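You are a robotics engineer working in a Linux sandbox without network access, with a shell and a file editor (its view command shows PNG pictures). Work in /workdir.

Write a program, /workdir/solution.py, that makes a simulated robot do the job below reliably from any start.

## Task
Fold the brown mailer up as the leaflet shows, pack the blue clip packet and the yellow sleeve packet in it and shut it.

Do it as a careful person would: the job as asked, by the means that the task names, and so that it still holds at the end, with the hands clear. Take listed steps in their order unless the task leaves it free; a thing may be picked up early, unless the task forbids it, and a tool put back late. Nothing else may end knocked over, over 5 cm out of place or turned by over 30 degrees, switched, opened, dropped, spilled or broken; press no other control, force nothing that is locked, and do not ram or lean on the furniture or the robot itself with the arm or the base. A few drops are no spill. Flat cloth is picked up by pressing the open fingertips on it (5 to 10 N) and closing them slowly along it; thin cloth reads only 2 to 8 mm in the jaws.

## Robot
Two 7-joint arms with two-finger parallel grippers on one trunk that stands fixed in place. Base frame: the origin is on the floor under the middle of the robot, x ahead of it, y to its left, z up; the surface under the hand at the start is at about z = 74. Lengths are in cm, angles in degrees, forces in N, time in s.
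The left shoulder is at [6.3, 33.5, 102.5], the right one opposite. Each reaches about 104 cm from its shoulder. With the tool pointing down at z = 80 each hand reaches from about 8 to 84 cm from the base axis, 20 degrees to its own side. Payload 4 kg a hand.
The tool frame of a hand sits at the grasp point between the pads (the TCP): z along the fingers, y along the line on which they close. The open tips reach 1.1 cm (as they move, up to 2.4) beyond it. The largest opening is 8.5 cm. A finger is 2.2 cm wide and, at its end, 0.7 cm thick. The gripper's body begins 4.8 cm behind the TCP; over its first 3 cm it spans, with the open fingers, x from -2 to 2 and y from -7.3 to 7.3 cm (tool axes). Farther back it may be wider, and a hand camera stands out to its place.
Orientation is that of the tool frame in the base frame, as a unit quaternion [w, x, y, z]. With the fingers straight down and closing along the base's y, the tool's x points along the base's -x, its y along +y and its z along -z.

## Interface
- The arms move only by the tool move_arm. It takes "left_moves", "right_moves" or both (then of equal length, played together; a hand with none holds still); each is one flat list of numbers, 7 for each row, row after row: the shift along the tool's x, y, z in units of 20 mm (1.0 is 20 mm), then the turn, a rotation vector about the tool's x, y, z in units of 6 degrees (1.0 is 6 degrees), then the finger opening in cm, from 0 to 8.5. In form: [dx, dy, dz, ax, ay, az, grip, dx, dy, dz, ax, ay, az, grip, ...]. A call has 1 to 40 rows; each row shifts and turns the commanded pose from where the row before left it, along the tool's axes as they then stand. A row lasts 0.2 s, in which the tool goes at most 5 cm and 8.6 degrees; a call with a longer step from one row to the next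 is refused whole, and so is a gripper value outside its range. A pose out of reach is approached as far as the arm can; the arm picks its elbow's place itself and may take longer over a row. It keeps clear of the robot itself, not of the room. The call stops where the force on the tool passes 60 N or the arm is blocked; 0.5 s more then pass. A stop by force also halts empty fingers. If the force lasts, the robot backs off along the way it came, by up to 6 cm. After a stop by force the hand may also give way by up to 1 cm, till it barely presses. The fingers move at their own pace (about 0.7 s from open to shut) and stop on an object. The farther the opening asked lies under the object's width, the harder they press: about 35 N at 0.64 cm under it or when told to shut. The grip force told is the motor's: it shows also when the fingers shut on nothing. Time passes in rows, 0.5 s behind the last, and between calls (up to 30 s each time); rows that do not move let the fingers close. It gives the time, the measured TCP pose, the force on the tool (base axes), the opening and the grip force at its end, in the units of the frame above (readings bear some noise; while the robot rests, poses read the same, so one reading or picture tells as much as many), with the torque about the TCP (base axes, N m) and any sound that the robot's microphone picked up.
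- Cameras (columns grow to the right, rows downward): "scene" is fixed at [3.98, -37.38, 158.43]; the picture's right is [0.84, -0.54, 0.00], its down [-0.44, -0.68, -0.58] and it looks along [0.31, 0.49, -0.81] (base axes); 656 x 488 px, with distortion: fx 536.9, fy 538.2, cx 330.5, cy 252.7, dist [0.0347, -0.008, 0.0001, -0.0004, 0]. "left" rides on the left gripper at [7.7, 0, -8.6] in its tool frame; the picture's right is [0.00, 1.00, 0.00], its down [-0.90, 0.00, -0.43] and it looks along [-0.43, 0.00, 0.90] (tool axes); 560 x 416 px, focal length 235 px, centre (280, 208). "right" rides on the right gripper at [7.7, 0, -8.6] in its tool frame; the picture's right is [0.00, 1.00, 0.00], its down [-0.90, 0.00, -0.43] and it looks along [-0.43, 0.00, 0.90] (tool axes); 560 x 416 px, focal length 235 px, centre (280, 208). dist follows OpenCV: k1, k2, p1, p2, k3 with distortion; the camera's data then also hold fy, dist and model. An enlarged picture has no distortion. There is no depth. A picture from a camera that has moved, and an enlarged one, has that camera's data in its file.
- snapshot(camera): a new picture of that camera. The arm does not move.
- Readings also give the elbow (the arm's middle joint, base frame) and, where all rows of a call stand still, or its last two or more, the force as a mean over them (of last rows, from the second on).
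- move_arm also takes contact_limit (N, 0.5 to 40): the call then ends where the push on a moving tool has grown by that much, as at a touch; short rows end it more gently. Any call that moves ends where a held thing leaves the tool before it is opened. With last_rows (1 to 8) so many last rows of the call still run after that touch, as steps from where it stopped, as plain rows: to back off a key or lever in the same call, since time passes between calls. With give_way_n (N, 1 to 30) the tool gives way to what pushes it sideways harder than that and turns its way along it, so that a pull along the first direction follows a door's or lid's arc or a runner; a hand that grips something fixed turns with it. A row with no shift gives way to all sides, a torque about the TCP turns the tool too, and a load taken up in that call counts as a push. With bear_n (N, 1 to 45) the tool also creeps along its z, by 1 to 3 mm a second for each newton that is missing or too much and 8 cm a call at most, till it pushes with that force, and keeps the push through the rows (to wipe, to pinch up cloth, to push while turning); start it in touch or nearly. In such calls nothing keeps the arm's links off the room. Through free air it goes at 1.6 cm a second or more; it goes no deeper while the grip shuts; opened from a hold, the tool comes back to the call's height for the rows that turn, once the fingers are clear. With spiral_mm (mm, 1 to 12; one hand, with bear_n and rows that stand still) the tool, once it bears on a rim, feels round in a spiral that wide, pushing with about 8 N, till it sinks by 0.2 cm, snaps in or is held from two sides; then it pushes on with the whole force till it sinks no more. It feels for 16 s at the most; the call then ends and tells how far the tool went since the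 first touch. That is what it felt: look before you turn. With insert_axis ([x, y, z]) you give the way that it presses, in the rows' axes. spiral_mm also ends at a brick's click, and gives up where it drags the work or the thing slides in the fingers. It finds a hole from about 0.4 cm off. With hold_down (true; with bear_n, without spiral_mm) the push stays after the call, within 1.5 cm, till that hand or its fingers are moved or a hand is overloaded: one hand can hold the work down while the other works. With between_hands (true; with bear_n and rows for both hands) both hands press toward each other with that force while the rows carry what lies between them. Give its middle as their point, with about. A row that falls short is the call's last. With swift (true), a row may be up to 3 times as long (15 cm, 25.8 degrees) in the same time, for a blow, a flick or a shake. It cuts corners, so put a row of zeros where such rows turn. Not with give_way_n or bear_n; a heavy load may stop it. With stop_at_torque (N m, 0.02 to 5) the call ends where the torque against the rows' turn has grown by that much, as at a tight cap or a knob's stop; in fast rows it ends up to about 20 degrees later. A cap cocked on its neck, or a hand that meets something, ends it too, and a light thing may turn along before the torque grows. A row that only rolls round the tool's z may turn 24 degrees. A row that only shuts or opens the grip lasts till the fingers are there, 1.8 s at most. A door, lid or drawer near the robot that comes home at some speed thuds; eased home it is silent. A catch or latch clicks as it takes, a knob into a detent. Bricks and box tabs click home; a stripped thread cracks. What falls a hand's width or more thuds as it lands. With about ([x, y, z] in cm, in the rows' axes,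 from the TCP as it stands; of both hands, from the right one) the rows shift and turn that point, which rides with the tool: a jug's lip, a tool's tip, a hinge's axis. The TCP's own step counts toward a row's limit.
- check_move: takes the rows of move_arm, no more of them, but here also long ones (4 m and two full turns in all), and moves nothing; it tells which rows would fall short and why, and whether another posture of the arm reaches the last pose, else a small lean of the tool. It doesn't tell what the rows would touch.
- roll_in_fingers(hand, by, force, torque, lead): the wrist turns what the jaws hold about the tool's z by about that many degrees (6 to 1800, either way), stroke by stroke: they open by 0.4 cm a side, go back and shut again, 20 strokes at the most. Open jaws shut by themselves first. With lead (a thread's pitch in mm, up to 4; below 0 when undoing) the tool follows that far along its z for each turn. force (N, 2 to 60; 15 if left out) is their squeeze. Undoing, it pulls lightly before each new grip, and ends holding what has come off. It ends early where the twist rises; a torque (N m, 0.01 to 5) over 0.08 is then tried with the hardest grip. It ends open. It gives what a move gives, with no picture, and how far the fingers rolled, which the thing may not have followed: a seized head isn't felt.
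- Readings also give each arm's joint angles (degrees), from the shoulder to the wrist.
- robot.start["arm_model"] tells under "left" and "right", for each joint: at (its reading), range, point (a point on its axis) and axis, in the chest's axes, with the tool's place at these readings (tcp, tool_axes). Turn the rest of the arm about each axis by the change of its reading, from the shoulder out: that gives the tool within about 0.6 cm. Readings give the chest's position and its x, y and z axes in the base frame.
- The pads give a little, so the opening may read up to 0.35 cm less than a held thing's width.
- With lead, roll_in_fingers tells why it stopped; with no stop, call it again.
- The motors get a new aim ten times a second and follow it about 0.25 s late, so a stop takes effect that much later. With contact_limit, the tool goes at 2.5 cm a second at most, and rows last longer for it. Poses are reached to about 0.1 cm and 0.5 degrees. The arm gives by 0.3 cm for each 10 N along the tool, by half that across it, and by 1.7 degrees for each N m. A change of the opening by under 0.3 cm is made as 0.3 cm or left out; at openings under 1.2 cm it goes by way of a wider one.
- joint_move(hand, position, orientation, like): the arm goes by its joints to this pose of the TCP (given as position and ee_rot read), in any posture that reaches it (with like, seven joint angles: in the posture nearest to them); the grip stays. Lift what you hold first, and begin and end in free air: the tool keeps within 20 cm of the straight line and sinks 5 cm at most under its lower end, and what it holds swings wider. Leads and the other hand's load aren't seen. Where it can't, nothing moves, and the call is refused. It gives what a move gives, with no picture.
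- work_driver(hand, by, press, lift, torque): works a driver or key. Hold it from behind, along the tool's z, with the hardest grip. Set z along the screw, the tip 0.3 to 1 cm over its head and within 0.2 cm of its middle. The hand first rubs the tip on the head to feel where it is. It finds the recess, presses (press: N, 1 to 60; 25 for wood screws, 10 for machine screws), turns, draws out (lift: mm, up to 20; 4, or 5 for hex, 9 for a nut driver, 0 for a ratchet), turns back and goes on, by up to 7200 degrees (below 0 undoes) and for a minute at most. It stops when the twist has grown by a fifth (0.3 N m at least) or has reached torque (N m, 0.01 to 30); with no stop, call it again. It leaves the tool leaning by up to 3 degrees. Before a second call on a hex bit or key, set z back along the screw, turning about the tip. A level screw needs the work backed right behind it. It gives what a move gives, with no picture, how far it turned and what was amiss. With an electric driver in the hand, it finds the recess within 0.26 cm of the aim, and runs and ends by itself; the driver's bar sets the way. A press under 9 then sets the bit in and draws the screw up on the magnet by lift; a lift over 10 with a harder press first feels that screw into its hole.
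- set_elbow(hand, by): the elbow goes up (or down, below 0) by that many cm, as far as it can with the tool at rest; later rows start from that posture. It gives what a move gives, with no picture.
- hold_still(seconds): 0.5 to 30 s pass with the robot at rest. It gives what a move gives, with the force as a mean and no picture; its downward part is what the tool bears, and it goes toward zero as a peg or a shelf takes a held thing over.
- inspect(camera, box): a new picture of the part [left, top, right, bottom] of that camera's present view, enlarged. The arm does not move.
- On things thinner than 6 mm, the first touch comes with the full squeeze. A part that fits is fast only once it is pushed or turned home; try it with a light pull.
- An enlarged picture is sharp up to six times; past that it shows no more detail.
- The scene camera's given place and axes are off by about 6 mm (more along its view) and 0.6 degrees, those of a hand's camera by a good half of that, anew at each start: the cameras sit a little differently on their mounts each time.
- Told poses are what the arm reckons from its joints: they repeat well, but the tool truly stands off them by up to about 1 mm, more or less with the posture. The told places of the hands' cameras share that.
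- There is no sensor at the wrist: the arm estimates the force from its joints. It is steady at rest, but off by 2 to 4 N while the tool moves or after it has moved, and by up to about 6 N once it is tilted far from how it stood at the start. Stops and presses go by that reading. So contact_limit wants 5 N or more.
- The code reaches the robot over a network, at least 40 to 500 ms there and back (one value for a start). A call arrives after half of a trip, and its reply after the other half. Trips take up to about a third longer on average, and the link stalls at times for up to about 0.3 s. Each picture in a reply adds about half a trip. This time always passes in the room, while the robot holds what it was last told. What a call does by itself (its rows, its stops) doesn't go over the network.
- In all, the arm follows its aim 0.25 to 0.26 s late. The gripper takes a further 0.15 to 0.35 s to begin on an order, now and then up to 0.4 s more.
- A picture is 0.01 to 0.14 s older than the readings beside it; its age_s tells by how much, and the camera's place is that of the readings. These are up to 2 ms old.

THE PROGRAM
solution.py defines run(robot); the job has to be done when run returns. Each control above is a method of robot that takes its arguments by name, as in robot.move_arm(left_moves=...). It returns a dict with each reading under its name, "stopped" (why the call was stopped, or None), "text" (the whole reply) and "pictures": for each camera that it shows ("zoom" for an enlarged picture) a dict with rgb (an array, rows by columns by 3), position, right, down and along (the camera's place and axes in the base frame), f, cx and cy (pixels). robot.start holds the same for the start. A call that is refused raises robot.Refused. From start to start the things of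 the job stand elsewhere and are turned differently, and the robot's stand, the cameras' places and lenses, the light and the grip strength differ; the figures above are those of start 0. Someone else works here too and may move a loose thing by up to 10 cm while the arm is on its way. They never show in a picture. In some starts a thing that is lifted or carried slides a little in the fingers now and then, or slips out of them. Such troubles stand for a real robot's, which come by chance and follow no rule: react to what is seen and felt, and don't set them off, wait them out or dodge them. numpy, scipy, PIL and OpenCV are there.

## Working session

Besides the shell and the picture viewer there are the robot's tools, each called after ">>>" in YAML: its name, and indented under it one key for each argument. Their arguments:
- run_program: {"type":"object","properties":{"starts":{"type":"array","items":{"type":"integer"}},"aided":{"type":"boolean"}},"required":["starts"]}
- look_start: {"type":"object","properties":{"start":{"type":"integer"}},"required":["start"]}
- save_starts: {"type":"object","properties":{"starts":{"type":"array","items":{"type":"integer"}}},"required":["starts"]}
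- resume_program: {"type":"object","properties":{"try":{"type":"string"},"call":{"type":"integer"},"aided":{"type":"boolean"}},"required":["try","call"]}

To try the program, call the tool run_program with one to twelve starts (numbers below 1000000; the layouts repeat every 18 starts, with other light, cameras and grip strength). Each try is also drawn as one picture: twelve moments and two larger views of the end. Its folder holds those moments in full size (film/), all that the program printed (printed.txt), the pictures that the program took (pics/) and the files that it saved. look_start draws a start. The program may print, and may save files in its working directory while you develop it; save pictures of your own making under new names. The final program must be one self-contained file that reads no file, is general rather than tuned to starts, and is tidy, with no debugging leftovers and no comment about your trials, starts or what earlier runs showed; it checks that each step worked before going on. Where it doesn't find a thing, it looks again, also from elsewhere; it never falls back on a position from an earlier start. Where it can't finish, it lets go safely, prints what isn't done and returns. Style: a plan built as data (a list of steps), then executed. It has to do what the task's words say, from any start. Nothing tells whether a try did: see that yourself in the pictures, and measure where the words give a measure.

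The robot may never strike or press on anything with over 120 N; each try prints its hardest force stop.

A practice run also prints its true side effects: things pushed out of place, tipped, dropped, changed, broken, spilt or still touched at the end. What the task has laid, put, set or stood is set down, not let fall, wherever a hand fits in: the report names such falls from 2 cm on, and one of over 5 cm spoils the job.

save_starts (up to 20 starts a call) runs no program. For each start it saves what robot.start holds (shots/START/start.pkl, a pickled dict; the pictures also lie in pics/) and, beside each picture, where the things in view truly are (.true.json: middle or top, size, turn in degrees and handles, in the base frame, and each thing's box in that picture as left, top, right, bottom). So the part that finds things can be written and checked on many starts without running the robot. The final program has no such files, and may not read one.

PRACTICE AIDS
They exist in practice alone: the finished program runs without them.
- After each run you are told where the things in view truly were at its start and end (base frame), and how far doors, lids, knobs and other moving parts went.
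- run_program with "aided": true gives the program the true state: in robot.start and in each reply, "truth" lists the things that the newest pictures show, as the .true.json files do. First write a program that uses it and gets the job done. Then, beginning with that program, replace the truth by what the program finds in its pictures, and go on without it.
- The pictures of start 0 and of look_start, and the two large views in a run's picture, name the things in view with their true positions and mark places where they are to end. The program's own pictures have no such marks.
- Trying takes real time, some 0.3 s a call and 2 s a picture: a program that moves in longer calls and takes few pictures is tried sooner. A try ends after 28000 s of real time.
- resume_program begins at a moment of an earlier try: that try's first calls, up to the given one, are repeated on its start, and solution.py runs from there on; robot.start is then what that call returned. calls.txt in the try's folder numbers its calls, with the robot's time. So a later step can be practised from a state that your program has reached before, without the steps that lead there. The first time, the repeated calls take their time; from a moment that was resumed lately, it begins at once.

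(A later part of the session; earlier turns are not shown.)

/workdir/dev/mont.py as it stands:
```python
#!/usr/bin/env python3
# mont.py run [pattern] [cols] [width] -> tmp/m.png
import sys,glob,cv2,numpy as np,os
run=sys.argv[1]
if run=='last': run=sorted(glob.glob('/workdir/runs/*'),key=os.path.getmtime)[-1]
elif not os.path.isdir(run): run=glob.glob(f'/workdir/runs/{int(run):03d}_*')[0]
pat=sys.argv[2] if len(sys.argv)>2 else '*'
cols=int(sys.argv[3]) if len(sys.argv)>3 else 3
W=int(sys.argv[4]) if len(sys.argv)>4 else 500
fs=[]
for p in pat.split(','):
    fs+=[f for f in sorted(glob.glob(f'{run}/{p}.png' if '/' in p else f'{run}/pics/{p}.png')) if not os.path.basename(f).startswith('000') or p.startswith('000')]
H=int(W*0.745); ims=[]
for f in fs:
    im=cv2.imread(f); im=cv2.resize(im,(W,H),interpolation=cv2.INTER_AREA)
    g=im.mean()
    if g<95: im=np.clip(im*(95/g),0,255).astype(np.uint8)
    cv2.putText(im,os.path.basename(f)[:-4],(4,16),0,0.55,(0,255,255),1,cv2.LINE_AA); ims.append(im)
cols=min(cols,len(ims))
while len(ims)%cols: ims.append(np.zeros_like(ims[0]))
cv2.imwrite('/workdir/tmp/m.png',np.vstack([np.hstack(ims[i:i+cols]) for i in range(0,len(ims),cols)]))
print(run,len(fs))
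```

```bash
cd /workdir && f(){ sed 's/ l[fb]e=[-0-9]*//g; s/ r[fb]e=[-0-9]*//g; s/ LI=[-0-9]*//' | cut -c1-${1:-125}; }; awk '/set the walls upright at/,/^= +/' runs/059_start27/log.txt | head -12 | f; awk '/set the walls upright at/,/^= +/' runs/059_start29/log.txt | head -9 | f; for s in 19 20 23 25 34; do awk '/set the walls upright at/,/^= +/' runs/059_start$s/log.txt | sed -n '3p;7p;10p' | f; done; for s in 34 25; do awk '/^## 4/,/^= 4/' runs/059_start$s/log.txt | sed -n '8,21p' | f; done
```

```text
# try 1 set the walls upright at (40.6,22.0,5.9) FR=72 BA=73
120 move t271 r10 (-0.49,0.85,0.57) F(-0,-0,0) w6.5/0 q(58,62,108) s28 M(-0.0,0.0)y0 FR=72 BA=73
121 move t272 r3 (-0.45,0.99,0.32) F(-4,-5,19) w6.7/8 q(58,63,108) s28 M(-0.0,0.0)y0 FR=72 BA=73
122 snap t272
123 move t275 l12 (-0.07,19.95,12.00) F(-2,1,1) w0.0/32 q(99,72,95) s75 M(0.0,0.0)y0 FR=72 BA=73
124 move t278 l7 (-8.34,6.81,3.12) F(-1,1,1) w0.0/33 q(127,40,92) s72 M(0.0,0.0)y0 FR=72 BA=73
125 move t280 l8 (-6.12,6.73,3.14) F(-2,1,1) w0.0/32 q(124,40,90) s74 M(0.2,0.1)y-1 FR=89 BA=73 STOP stopped in row 7 (right 
126 move t284 l13 (-6.85,15.76,21.98) F(-1,0,1) w0.0/32 q(114,68,88) s78 M(0.2,0.2)y-1 FR=85 BA=73
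127 move t287 l12 (-2.20,16.26,25.69) F(-2,1,-0) w8.5/0 q(114,62,24) s32 M(0.2,0.2)y-1 FR=85 BA=73
128 move t289 r3 (-0.31,1.09,0.33) F(-0,-2,3) w8.1/1 q(56,63,108) s28 M(0.2,0.3)y-1 FR=85 BA=74
129 move t292 r11 (-1.02,1.18,21.83) F(0,1,-2) w8.0/0 q(39,90,115) s29 M(0.2,0.3)y-1 FR=85 BA=74
130 move t294 r6 (2.29,-17.23,26.80) F(-0,1,0) w8.4/0 q(97,39,145) s37 M(0.2,0.3)y-1
# try 1 set the walls upright at (43.7,26.4,14.1) FR=71 BA=73
111 move t286 r10 (-0.53,0.88,0.86) F(-1,1,1) w6.5/0 q(40,71,122) s29 M(-0.0,0.0)y-0 FR=71 BA=73
112 move t288 r3 (-0.55,0.99,0.30) F(-6,-7,17) w6.7/7 q(39,71,123) s30 M(-0.0,0.0)y-0 FR=71 BA=73
113 snap t288
114 move t292 l12 (-0.04,19.98,11.96) F(-1,-3,3) w0.0/30 q(98,72,88) s82 M(0.1,-0.0)y-0 FR=71 BA=73
115 move t295 l7 (-8.30,6.82,3.06) F(-1,-5,3) w0.0/28 q(126,41,82) s79 M(0.1,0.1)y-0 FR=71 BA=73
116 move t297 l8 (-5.98,6.84,3.13) F(-2,-4,2) w0.0/29 q(123,42,82) s80 M(0.3,0.1)y-1 FR=90 BA=73 STOP stopped in row 7 (right
117 move t301 l13 (-6.94,15.81,22.13) F(-2,-4,2) w0.0/29 q(114,67,81) s85 M(0.3,0.2)y-1 FR=86 BA=73
118 move t305 l12 (-2.09,16.33,25.58) F(-2,-2,2) w8.5/0 q(112,60,16) s38 M(0.3,0.2)y-1 FR=86 BA=73
129 move t328 r3 (-0.50,0.94,0.33) F(-3,-6,21) w6.8/9 q(63,59,112) s25 M(0.0,0.0)y0 FR=76 BA=74
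133 move t339 l8 (-5.87,6.81,3.31) F(-6,4,0) w0.0/27 q(125,30,90) s71 M(0.2,0.1)y-1 FR=93 BA=74
136 move t348 l8 (6.27,7.02,3.32) F(11,1,-0) w0.0/27 q(96,52,95) s77 M(0.0,0.3)y1 FR=87 BA=93
130 move t326 r3 (-0.43,0.91,0.30) F(-3,-5,21) w6.7/8 q(60,60,113) s21 M(0.0,-0.0)y0 FR=74 BA=74
134 move t336 l8 (-5.86,6.79,3.21) F(-5,2,3) w0.0/35 q(124,35,93) s71 M(0.2,0.1)y-1 FR=93 BA=74
137 move t345 l8 (6.20,6.99,3.17) F(13,2,2) w0.0/35 q(96,54,97) s76 M(-0.1,0.3)y0 FR=87 BA=93
112 move t256 r3 (-0.53,0.84,0.24) F(-5,-5,22) w6.7/8 q(64,64,104) s38 M(0.0,-0.0)y-0 FR=76 BA=76
116 move t264 l8 (-5.93,6.76,3.20) F(-5,4,0) w0.0/35 q(125,34,80) s77 M(0.2,0.1)y-0 FR=93 BA=76
119 move t272 l8 (6.20,6.95,3.29) F(13,0,2) w0.0/35 q(97,53,89) s83 M(-0.1,0.3)y1 FR=86 BA=93
130 move t314 r3 (-0.45,0.93,0.30) F(-6,-7,20) w6.7/8 q(53,65,116) s28 M(-0.0,0.0)y-0 FR=75 BA=74
134 move t324 l8 (-5.73,6.79,3.17) F(-4,2,4) w0.0/26 q(103,48,76) s90 M(0.4,0.2)y-1 FR=93 BA=74
137 move t332 l8 (6.16,7.03,3.29) F(12,1,3) w0.0/27 q(68,70,90) s92 M(0.1,0.5)y1 FR=87 BA=93
129 move t286 r3 (-0.46,1.01,0.26) F(-2,-3,18) w6.9/7 q(61,59,112) s22 M(-0.0,0.0)y-0 FR=70 BA=73
133 move t294 l8 (-5.91,6.67,3.40) F(-5,1,0) w0.0/16 q(125,32,97) s68 M(0.3,0.2)y-1 FR=93 BA=74
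136 move t302 l8 (6.14,6.87,3.46) F(11,-1,2) w0.0/16 q(98,52,100) s73 M(-0.0,0.3)y1 FR=85 BA=93
49 move t90 r3 (-13.40,0.23,-0.03) F(-1,-1,6) w6.1/1 q(90,46,91) s24 M(0.0,-0.0)y0 
50 move t92 r8 (-12.11,0.32,0.44) F(-11,-1,-1) w6.0/0 q(96,37,94) s25 M(0.4,-0.1)y0t3 BA=3
51 move t94 r4 (-12.07,-0.25,0.46) F(-12,-1,-2) w6.0/0 q(95,40,108) s30 M(0.5,-0.1)y0t3 BA=3
52 move t96 r8 (-11.04,-0.08,0.72) F(-5,-1,1) w6.1/2 q(106,32,62) s2 M(0.5,-0.1)y0t8 FR=3 BA=8
53 move t97 r4 (-9.23,0.06,1.79) F(-2,-2,-4) w6.0/0 q(109,39,28) s-3 M(0.6,-0.2)y0t13 FR=5 BA=13
54 move t102 r18 (5.00,-0.03,14.24) F(-1,-0,-3) w6.0/0 q(96,39,66) s-0 M(5.7,-0.1)y0t90 FR=5 BA=90
55 move t105 r11 (-9.50,-0.03,1.78) F(1,-0,-2) w6.0/0 q(109,38,33) s-2 M(1.9,-0.1)y0t42 BA=41
56 move t106 l2 (8.38,0.01,3.50) F(-1,-1,-3) w8.5/0 q(95,57,-52) s31 M(1.8,-0.1)y0t41 BA=40
57 move t108 l10 (2.81,-0.00,0.95) F(-3,0,10) w8.6/0 q(114,37,-67) s25 M(0.5,-0.1)y0t12 FR=8 BA=38 lo=2 ro=2
58 move t110 l3 (2.75,-0.06,0.47) F(-7,4,28) w8.6/0 q(114,36,-68) s24 M(0.4,-0.1)y0t4 FR=25 BA=38 lo=2 ro=2
59 move t112 r9 (-1.31,0.20,3.09) F(-7,-1,7) w6.2/3 q(95,36,73) s8 M(0.5,-0.1)y0 FR=142 BA=37
60 move t115 r13 (-0.74,0.23,2.34) F(-11,-5,21) w6.2/4 q(95,35,71) s7 M(0.6,-0.2)y0 FR=152 BA=37
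61 move t117 r15 (-1.76,0.00,2.52) F(-2,0,-1) w6.0/1 q(98,34,67) s6 M(0.6,-0.2)y0 FR=144 BA=37 STOP stopped in row 3 (right h
62 move t120 r14 (-11.71,-0.06,11.90) F(1,-1,-2) w6.0/0 q(108,47,50) s3 M(0.6,-0.2)y0 FR=85 BA=37
40 move t80 r3 (-13.44,0.26,-0.02) F(-1,-3,5) w6.0/0 q(69,60,103) s31 M(0.0,-0.1)y-0 
41 move t82 r8 (-12.07,0.43,0.47) F(-7,-2,-0) w6.0/0 q(74,51,105) s33 M(0.4,-0.1)y-0t3 BA=3
42 move t84 r4 (-12.04,-0.08,0.46) F(-9,-2,0) w6.0/0 q(72,54,120) s37 M(0.4,-0.1)y-0t3 BA=3
43 move t86 r8 (-11.29,-0.01,0.57) F(-8,-3,1) w6.0/1 q(92,38,77) s12 M(0.5,-0.1)y-0t7 FR=2 BA=7
44 move t88 r4 (-9.23,0.02,1.89) F(-2,-3,-2) w6.0/0 q(97,38,42) s0 M(0.7,-0.1)y1t13 FR=5 BA=13
45 move t93 r18 (4.94,0.06,14.21) F(-2,-5,1) w6.0/0 q(77,42,82) s6 M(5.7,-0.2)y1t89 FR=5 BA=89
46 move t96 r11 (-9.46,0.09,1.73) F(1,-2,-1) w6.0/0 q(96,37,48) s1 M(1.9,-0.2)y1t44 BA=43
47 move t97 l2 (8.16,0.21,2.76) F(1,-0,0) w8.5/0 q(48,80,-24) s16 M(1.5,-0.1)y1t42 BA=41
48 move t100 l10 (2.91,-0.11,0.99) F(-0,1,8) w8.6/0 q(77,55,-31) s13 M(0.2,-0.1)y1t14 FR=4 BA=39
49 move t102 l3 (2.91,-0.18,0.46) F(-6,3,26) w8.6/2 q(77,54,-31) s13 M(0.2,-0.1)y1t6 FR=22 BA=39 lo=2 ro=2
50 move t104 r9 (-1.24,0.19,3.09) F(-8,-4,8) w6.1/4 q(75,43,92) s15 M(0.4,-0.2)y1 FR=142 BA=38
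51 move t108 r13 (-0.52,0.29,2.18) F(-13,-7,21) w6.0/4 q(75,42,90) s15 M(0.5,-0.2)y1 FR=156 BA=38
52 move t109 r15 (-2.63,-0.23,2.60) F(-1,-1,0) w5.9/1 q(82,38,81) s10 M(0.5,-0.2)y1 FR=136 BA=38 STOP stopped in row 4 (right
53 move t112 r13 (-11.80,0.01,12.00) F(0,-3,0) w5.9/0 q(97,44,63) s5 M(0.5,-0.2)y1 FR=86 BA=38
```

```bash
cd /workdir && sed -n '122,128p' runs/059_start27/calls.txt | cut -c1-250; ls runs/059_start27/film runs/059_start29/film | tr '\n' ' '; awk '/try 2 set the walls upright at/,/^= +/' runs/059_start27/log.txt | head -11 | cut -c1-150; dev/mont.py runs/059_start27 './shot_122' 1 1000
```

```text
122 272.2 s snapshot
123 275.4 s move_arm
124 278.2 s move_arm
125 280.2 s move_arm
126 284.2 s move_arm
127 287.2 s move_arm
128 289.0 s move_arm
runs/059_start27/film: 00_0s.png 01_25s.png 02_52s.png 03_91s.png 04_116s.png 05_157s.png 06_198s.png 07_251s.png 08_314s.png 09_438s.png 10_549s.png 11_660s.png  runs/059_start29/film: 00_0s.png 01_27s.png 02_71s.png 03_100s.png 04_134s.png 05_173s.png 06_247s.png 07_309s.png 08_383s.png 09_478s.png 10_661s.png 11_752s.png # try 2 set the walls upright at (40.8,22.3,4.7) FR=85 BA=74 LI=-38 lfe=93 lbe=98 rfe=94 rbe=95
133 move t297 r11 (-0.67,0.78,0.65) F(-0,1,-1) w6.5/0 q(57,62,109) s25 M(-0.0,0.0)y0 FR=85 BA=74 LI=-38 lfe=93 lbe=98 rfe=94 rbe=95
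134 move t298 r3 (-0.69,0.92,0.32) F(-4,-4,19) w6.7/8 q(57,62,109) s25 M(-0.0,0.0)y0 FR=85 BA=74 LI=-38 lfe=93 lbe=98 rfe=94 rbe=95
135 snap t298
136 move t302 l12 (-0.02,20.07,11.94) F(-2,1,1) w0.0/34 q(97,73,96) s75 M(-0.0,0.0)y0 FR=85 BA=74 LI=-38 lfe=93 lbe=98 rfe=94 rbe=95
137 move t305 l7 (-8.24,6.99,3.13) F(-3,1,1) w0.0/34 q(125,42,92) s74 M(-0.0,0.0)y0 FR=85 BA=74 LI=-38 lfe=93 lbe=98 rfe=94 rbe=95
138 move t307 l8 (-5.75,7.00,3.17) F(-10,5,2) w0.0/34 q(122,43,91) s75 M(0.3,0.2)y-2 FR=93 BA=74 LI=-38 lfe=93 lbe=98 rfe=94 rbe=95
139 move t310 l10 (-8.09,17.11,10.14) F(-2,1,0) w0.0/34 q(113,65,96) s76 M(0.3,0.2)y-2 FR=85 BA=74 LI=-38 lfe=93 lbe=98 rfe=94 rbe=95
140 move t312 l9 (8.30,6.90,3.15) F(-1,2,2) w0.0/34 q(90,62,96) s79 M(0.3,0.2)y-2 FR=85 BA=74 LI=-38 lfe=93 lbe=98 rfe=94 rbe=95
141 move t314 l8 (6.23,7.16,3.26) F(10,3,2) w0.0/34 q(95,59,96) s78 M(0.0,0.4)y0 FR=85 BA=93 LI=-38 lfe=93 lbe=98 rfe=94 rbe=95
142 move t317 l10 (8.13,17.07,10.16) F(-1,0,0) w0.0/34 q(81,79,99) s79 M(0.0,0.4)y0 FR=85 BA=88 LI=-38 lfe=93 lbe=98 rfe=94 rbe=95
runs/059_start27 1
```

View /workdir/tmp/m.png

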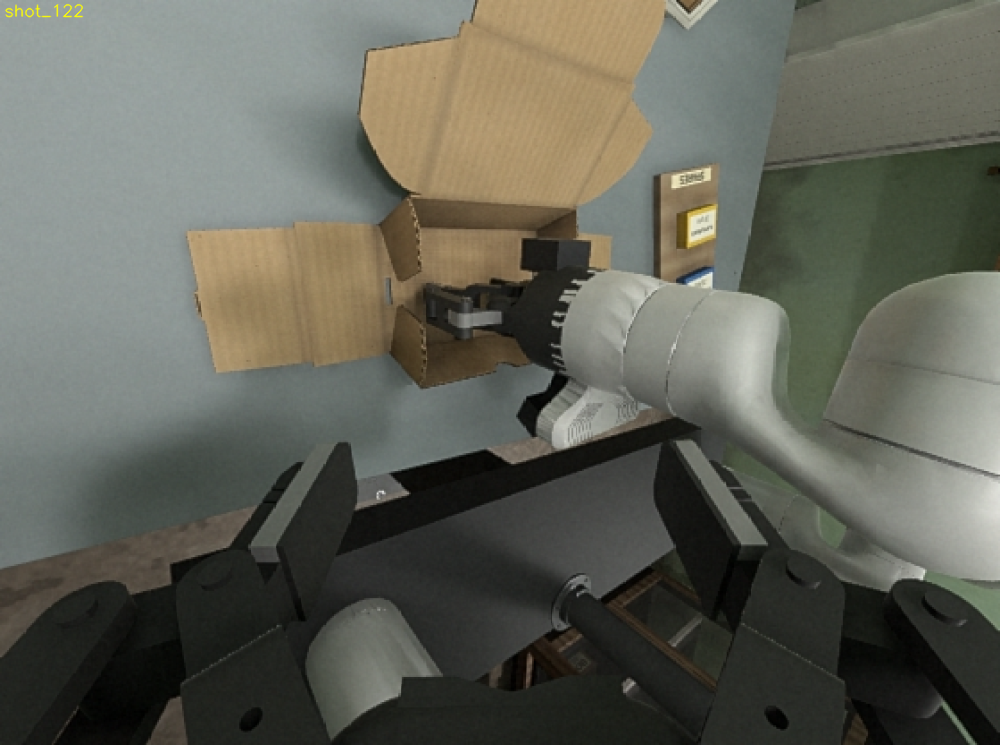

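```bash
cd /workdir && f(){ sed 's/ l[fb]e=[-0-9]*//g; s/ r[fb]e=[-0-9]*//g; s/ q([^)]*) s[-0-9]*//' | cut -c1-${1:-125}; }; for d in 058_start4 058_start17; do awk '/^## 4/,/^= 4/' runs/$d/log.txt | grep -B1 -A1 " r13 (-[01]" | head -3| f; done; for s in 19 20 23; do awk '/^## 4/,/^= 4/' runs/059_start$s/log.txt | grep " r13 (-[01]\.\|^= 4" | f;done; g(){ sed 's/ l[oti]=[0-9]*//g; s/ r[oti]=[0-9]*//g; s/ FR=[0-9]*//' | f 110; }; echo; awk '/^## 15/,/^= 15/' runs/059_start34/log.txt | g; for s in 19 25; do awk '/^## 15/,/^= 15/' runs/059_start$s/log.txt | sed -n '8,16p' | g; done; awk '/^## 13/,/^= 14/' runs/059_start34/log.txt | g | cut -c1-70
```

```text
39 move t77 r9 (-1.45,0.14,2.84) F(-10,-4,11) w6.2/5 M(0.5,-0.1)y1 FR=143
40 move t81 r13 (-0.79,0.16,1.76) F(-12,-7,22) w6.2/8 M(0.5,-0.1)y1 FR=161
41 move t82 r15 (-2.65,-0.18,2.97) F(1,-3,1) w6.0/0 M(0.5,-0.1)y1 FR=132 STOP stopped in row 4 (right hand): the held thing l
55 move t102 r9 (-1.52,0.09,2.61) F(-8,-2,10) w5.2/7 M(0.4,-0.1)y0 FR=146
56 move t106 r13 (-0.94,0.32,1.73) F(-8,-2,24) w6.2/9 M(0.4,-0.1)y0 FR=160
57 move t107 r15 (-2.60,-0.24,2.85) F(0,-0,2) w5.9/0 M(0.4,-0.1)y0 FR=136 STOP stopped in row 4 (right hand): the held thing 
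60 move t135 r13 (-0.70,0.15,2.30) F(-9,-7,22) w6.2/6 M(0.7,-0.2)y-0 FR=152 BA=38
= 4 raise the front wall @43 x1 ok t151 (39.5,14.8,5.4) FR=87 BA=38
61 move t133 r13 (-0.76,0.38,2.29) F(-7,-2,22) w6.1/3 M(0.5,-0.2)y0 FR=153 BA=38
= 4 raise the front wall @44 x1 ok t149 (36.5,13.8,6.3) FR=87 BA=38
42 move t81 r13 (-0.78,0.15,2.23) F(-13,-3,20) w6.0/3 M(0.6,-0.3)y1 FR=152 BA=37
= 4 raise the front wall @25 x1 ok t98 (39.0,6.7,29.7) FR=86 BA=37

## 15 shut the lid @283
= + make room for the lid @283 x0 ok t597 (42.9,20.2,7.9) BA=89 LI=-41 FL=53 lw=100 rw=98
# try 1 shut the lid at (42.9,20.2,7.9) BA=89 LI=-41 FL=53 lw=100 rw=98
284 move t601 l15 (0.01,9.49,7.53) F(0,-1,-1) w7.0/0 M(-0.0,0.0)y0 BA=89 LI=-41 FL=53 lw=100 rw=98
285 move t602 l1 (-0.08,9.57,6.28) F(0,-1,-1) w7.0/0 M(-0.0,0.0)y0 BA=89 LI=-41 FL=53 lw=100
286 move t603 l3 (0.03,9.55,5.86) F(-3,-0,26) w7.8/13 M(-0.0,0.0)y0 BA=89 LI=-41 FL=53 lw=100
287 snap t603
288 move t608 r18 (15.68,-0.41,17.48) F(-1,-0,-1) w4.7/0 M(-0.0,0.0)y0t1 BA=89 LI=-41 FL=53 lw=100 rw=98
289 move t613 r22 (-1.57,-0.46,12.87) F(-0,-0,0) w4.7/1 M(0.1,-0.0)y0 BA=91 LI=42 FL=72 lw=100 rw=98
290 move t615 r3 (-1.94,-0.47,11.24) F(-2,0,1) w4.0/2 M(0.1,-0.0)y0 BA=90 LI=48 FL=91 lw=100 rw=98
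291 move t616 r2 (-1.25,-0.46,10.86) F(-4,-1,2) w3.6/2 M(0.1,-0.0)y0 BA=89 LI=48 FL=111 lw=100 rw=98
292 move t617 r2 (-1.69,-0.44,9.68) F(-2,-1,-0) w3.6/2 M(0.1,-0.0)y0 BA=89 LI=54 FL=113 lw=100 rw=98
293 move t618 r2 (-1.99,-0.47,8.72) F(-1,0,0) w4.2/2 M(0.1,-0.0)y0 LI=58 FL=111 lw=100 rw=98
294 move t620 r2 (-2.16,-0.48,7.70) F(-3,0,1) w4.6/2 M(0.1,-0.0)y0 LI=65 FL=107 lw=100 rw=98
295 move t621 r1 (-2.98,-0.49,7.54) F(0,-1,0) w6.0/1 M(0.1,-0.0)y0 LI=65 FL=105 lw=100 rw=98
296 move t622 r3 (-4.56,-0.46,7.86) F(4,1,0) w8.1/2 M(0.1,-0.0)y0 LI=67 FL=104 lw=100 rw=98
297 move t624 r2 (-5.55,-0.45,7.17) F(2,0,-1) w8.5/0 M(0.1,-0.0)y0 LI=80 FL=98 lw=100 rw=98
298 move t625 r2 (-5.61,-0.44,6.38) F(0,0,1) w8.5/0 M(0.1,-0.0)y0 LI=90 FL=90 lw=100 rw=98
299 hold t636
300 move t637 r2 (-5.56,-0.45,7.16) F(1,0,-2) w8.5/0 M(0.2,-0.0)y0 LI=92 FL=88 lw=100 rw=98
301 move t639 r3 (-5.47,-0.34,16.10) F(2,0,-1) w8.5/0 M(0.2,-0.0)y0 BA=91 LI=92 FL=88 lw=100 rw=98
302 move t641 r13 (-1.22,-9.44,21.91) F(1,-0,-2) w8.5/0 M(0.1,-0.5)y0 BA=91 LI=92 FL=88 lw=100 rw=98 STOP stop
303 move t644 r7 (2.18,-17.27,26.87) F(-1,-0,-2) w8.5/0 M(0.1,-0.5)y0 BA=91 LI=92 FL=88 lw=100 rw=98
304 move t645 l2 (-0.05,9.52,5.33) F(1,-2,-1) w7.0/0 M(0.1,-0.5)y0 BA=91 LI=92 FL=88 lw=100 rw=98
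305 move t646 l4 (-0.05,9.53,16.35) F(0,-0,-2) w7.0/0 M(0.1,-0.5)y0 BA=91 LI=92 FL=88 lw=100 rw=98
306 move t650 l13 (-2.25,16.30,25.52) F(2,-2,-0) w8.4/0 M(0.1,-0.5)y0 lw=100 rw=98
307 snap t650
308 snap t650
= 15 shut the lid @283 x1 ok t650 (43.1,19.7,8.1) BA=91 LI=92 FL=88 lw=100 rw=98
288 move t710 r18 (14.84,-0.51,18.02) F(2,0,-0) w4.6/0 M(0.0,-0.0)y-0 BA=90 LI=-38 FL=54 lw=100 rw=100
289 move t716 r21 (-1.68,-0.49,12.82) F(0,-3,1) w4.6/0 M(0.0,-0.0)y-0 BA=91 LI=42 FL=72 lw=100 rw=100
290 move t718 r3 (-1.93,-0.47,11.37) F(0,-3,4) w4.0/2 M(0.0,-0.0)y-0 BA=91 LI=47 FL=90 lw=100 rw=100
291 move t719 r2 (-1.31,-0.45,10.86) F(-3,-3,5) w3.6/2 M(0.0,-0.0)y-0 BA=89 LI=49 FL=110 lw=100 rw=100
292 move t720 r2 (-1.80,-0.44,9.72) F(-3,-2,3) w3.6/2 M(0.1,0.0)y-0 BA=89 LI=58 FL=111 lw=100 rw=100
293 move t722 r2 (-2.19,-0.42,8.65) F(-3,-3,4) w4.0/2 M(0.1,0.0)y-0 LI=66 FL=106 lw=100 rw=100
294 move t724 r2 (-2.32,-0.40,7.67) F(-3,-0,2) w4.6/2 M(0.1,0.0)y-0 LI=72 FL=102 lw=100 rw=100
295 move t725 r1 (-3.02,-0.40,7.56) F(-0,0,0) w6.0/0 M(0.1,0.0)y-0 LI=71 FL=103 lw=100 rw=100
296 move t727 r3 (-4.73,-0.40,7.70) F(1,0,1) w8.1/0 M(0.1,0.0)y-0 LI=71 FL=103 lw=100 rw=100
291 move t667 r18 (15.27,-0.47,18.03) F(2,-3,0) w4.5/0 M(0.1,-0.0)y-0 BA=90 LI=-40 FL=54 lw=102 rw=100
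292 move t672 r21 (-1.53,-0.37,12.81) F(1,-2,3) w4.6/0 M(0.1,-0.0)y-0 BA=91 LI=42 FL=74 lw=102 rw=100
293 move t673 r3 (-1.84,-0.37,11.30) F(-2,-2,5) w4.1/2 M(0.1,-0.0)y-0 BA=91 LI=48 FL=90 lw=102 rw=100
294 move t675 r2 (-1.20,-0.38,10.81) F(-4,-2,5) w3.6/2 M(0.1,-0.0)y-0 BA=89 LI=50 FL=112 lw=102 rw=100
295 move t676 r2 (-1.64,-0.32,9.64) F(-1,-0,4) w3.6/1 M(0.1,-0.0)y-0 BA=89 LI=53 FL=114 lw=102 rw=100
296 move t678 r2 (-1.99,-0.34,8.68) F(0,-1,3) w4.1/3 M(0.2,-0.0)y-0 BA=90 LI=58 FL=111 lw=102 rw=100
297 move t680 r2 (-2.15,-0.35,7.66) F(-0,-2,3) w4.6/2 M(0.2,-0.0)y-0 LI=65 FL=108 lw=102 rw=100
298 move t682 r1 (-2.90,-0.42,7.54) F(3,-3,2) w6.0/1 M(0.2,-0.0)y-0 LI=65 FL=105 lw=102 rw=100
299 move t683 r3 (-4.46,-0.33,7.84) F(3,-1,4) w8.1/2 M(0.2,-0.0)y-0 LI=67 FL=104 lw=102 rw=100
## 13 pack the blue packet @257
= + make room for the lid @257 x0 ok t549 (42.9,20.2,7.9) BA=89 LI=-41
# try 1 pack the blue packet at (42.9,20.2,7.9) BA=89 LI=-41 FL=53 lw=
258 move t553 r14 (-18.00,-33.01,8.81) F(2,0,-3) w7.6/0 M(-0.0,0.0)y0 
259 snap t553
260 move t555 r5 (-17.98,-33.03,1.72) F(0,-0,-1) w7.6/0 M(-0.0,0.0)y0 
261 move t558 r6 (-17.97,-33.00,1.84) F(1,-0,-3) w5.0/19 M(-0.0,0.0)y0
262 move t559 r2 (-17.99,-33.05,4.43) F(1,2,-3) w5.0/20 M(-0.0,0.0)y0 
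263 move t564 r22 (0.11,-0.02,8.17) F(0,0,-3) w5.0/20 M(-0.0,0.0)y0 BA
264 move t566 r5 (0.08,-0.04,1.65) F(0,1,-2) w5.0/19 M(-0.0,0.0)y0 BA=
265 move t567 r4 (0.10,0.02,0.48) F(0,-0,2) w5.0/19 M(-0.0,0.0)y0 BA=8
266 move t569 r4 (0.03,-0.03,0.27) F(1,2,2) w6.4/0 M(-0.0,0.0)y0 BA=89
267 move t570 r3 (0.01,-0.08,9.16) F(0,-0,-2) w6.4/0 M(-0.0,0.0)y0 BA=
268 move t572 r7 (2.33,-17.37,26.84) F(-0,-1,-2) w8.5/0 M(-0.0,0.0)y0 
269 snap t572
270 snap t572
= 13 pack the blue packet @257 x1 ok t572 (42.9,20.2,7.9) BA=89 LI=-41
## 14 pack the yellow packet @270
= + make room for the lid @270 x0 ok t572 (42.9,20.2,7.9) BA=89 LI=-41
# try 1 pack the yellow packet at (42.9,20.2,7.9) BA=89 LI=-41 FL=53 l
271 move t576 r14 (-9.03,-33.68,8.71) F(1,1,-1) w7.1/0 M(-0.0,0.0)y0 L
272 snap t576
273 move t578 r4 (-9.00,-33.72,1.73) F(0,0,-0) w7.1/0 M(-0.0,0.0)y0 LI
274 move t581 r6 (-9.05,-33.77,1.80) F(0,2,-2) w4.6/19 M(-0.0,0.0)y0 L
275 move t582 r2 (-9.01,-33.74,4.43) F(1,1,-4) w4.6/19 M(-0.0,0.0)y0 L
276 move t587 r22 (-0.08,0.04,7.98) F(0,0,-2) w4.6/19 M(-0.0,0.0)y0 BA
277 move t589 r4 (-0.19,0.11,3.34) F(1,1,-2) w4.6/20 M(-0.0,0.0)y0 BA=
278 move t591 r4 (-0.18,0.16,2.39) F(1,-0,-0) w4.6/20 M(-0.0,0.0)y0 BA
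279 move t593 r4 (-0.13,0.05,2.28) F(-0,0,-2) w6.0/0 M(-0.0,0.0)y0 BA=
280 move t595 r3 (-0.10,-0.01,11.34) F(-0,-0,-2) w6.0/0 M(-0.0,0.0)y0 
281 move t597 r7 (2.48,-17.44,26.76) F(-1,-1,-2) w8.5/0 M(-0.0,0.0)y0 
282 snap t597
283 snap t597
= 14 pack the yellow packet @270 x1 ok t597 (42.9,20.2,7.9) BA=89 LI=-
```

```bash
cd /workdir; ls; wc -l src/*; cat build.py
```

```text
__pycache__
build.py
dev
mk.sh
pics
runs
shots
solution.py
src
start0
tmp
  148 src/1_geometry.py
   84 src/2_card.py
  147 src/3_hands.py
    5 src/4_eyes.py
   92 src/5_place.py
  108 src/6_job.py
  415 src/7_steps.py
   88 src/8_plan.py
 1087 total
#!/usr/bin/env python3
# build.py final | [truth] [until=N] [tries=N] [from=RUN:STEP]
import sys,glob,base64,pickle,py_compile
src=''.join(open(f).read() for f in sorted(glob.glob('/workdir/src/*.py')))
if sys.argv[1:]!=['final']:
    C={}; extra=''
    for a in sys.argv[1:]:
        k,_,v=a.partition('=')
        if k=='from':
            r,i=v.split(':'); r,_,st=r.partition('/'); d=glob.glob(f'/workdir/runs/{int(r):03d}_'+(f'start{st}' if st else '*'))[0]; raw=open(f'{d}/state_{int(i):02d}.pkl','rb').read()
            C['state']=base64.b64encode(raw).decode(); print('resume',d.split('/')[-1],'call',pickle.loads(raw)['n'])
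        elif k=='exp': extra=open(v).read()
        else: C[k]=int(v) if v else True
    src+=f'\nCONFIG={C!r}\n'+open('/workdir/dev/overlay.py').read()+extra
open('/workdir/solution.py','w').write(src); py_compile.compile('/workdir/solution.py',doraise=True)
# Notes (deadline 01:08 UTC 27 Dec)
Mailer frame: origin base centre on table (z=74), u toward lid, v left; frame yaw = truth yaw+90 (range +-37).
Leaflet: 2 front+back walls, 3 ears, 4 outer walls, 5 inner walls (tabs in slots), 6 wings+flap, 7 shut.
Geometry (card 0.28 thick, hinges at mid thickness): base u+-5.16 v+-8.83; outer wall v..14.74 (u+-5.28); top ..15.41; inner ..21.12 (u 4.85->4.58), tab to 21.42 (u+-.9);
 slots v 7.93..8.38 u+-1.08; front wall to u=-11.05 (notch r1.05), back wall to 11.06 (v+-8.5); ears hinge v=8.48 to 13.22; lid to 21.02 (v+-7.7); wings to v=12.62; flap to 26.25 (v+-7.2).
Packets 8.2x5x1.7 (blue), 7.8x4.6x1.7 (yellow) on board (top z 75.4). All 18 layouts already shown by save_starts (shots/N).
Physics: crease rest (from above) 32->10 66->31 83->41 104->53 128->67, with 15 s dwell 76 (~0.55*max+6), friction band +-6 deg; ears bind on outer walls beyond 135 (143:12N,155:16N). All mu ~0.38. Front wall moment ~0.25 Nm. Table mu~0.3.
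 pry() in dev/prim.py (finger A lifts to 12 deg by friction, hands over to finger B) lifts the flat front wall reliably. After hold_down: lift, then re-sync cmd (offset 1.6 cm).
```

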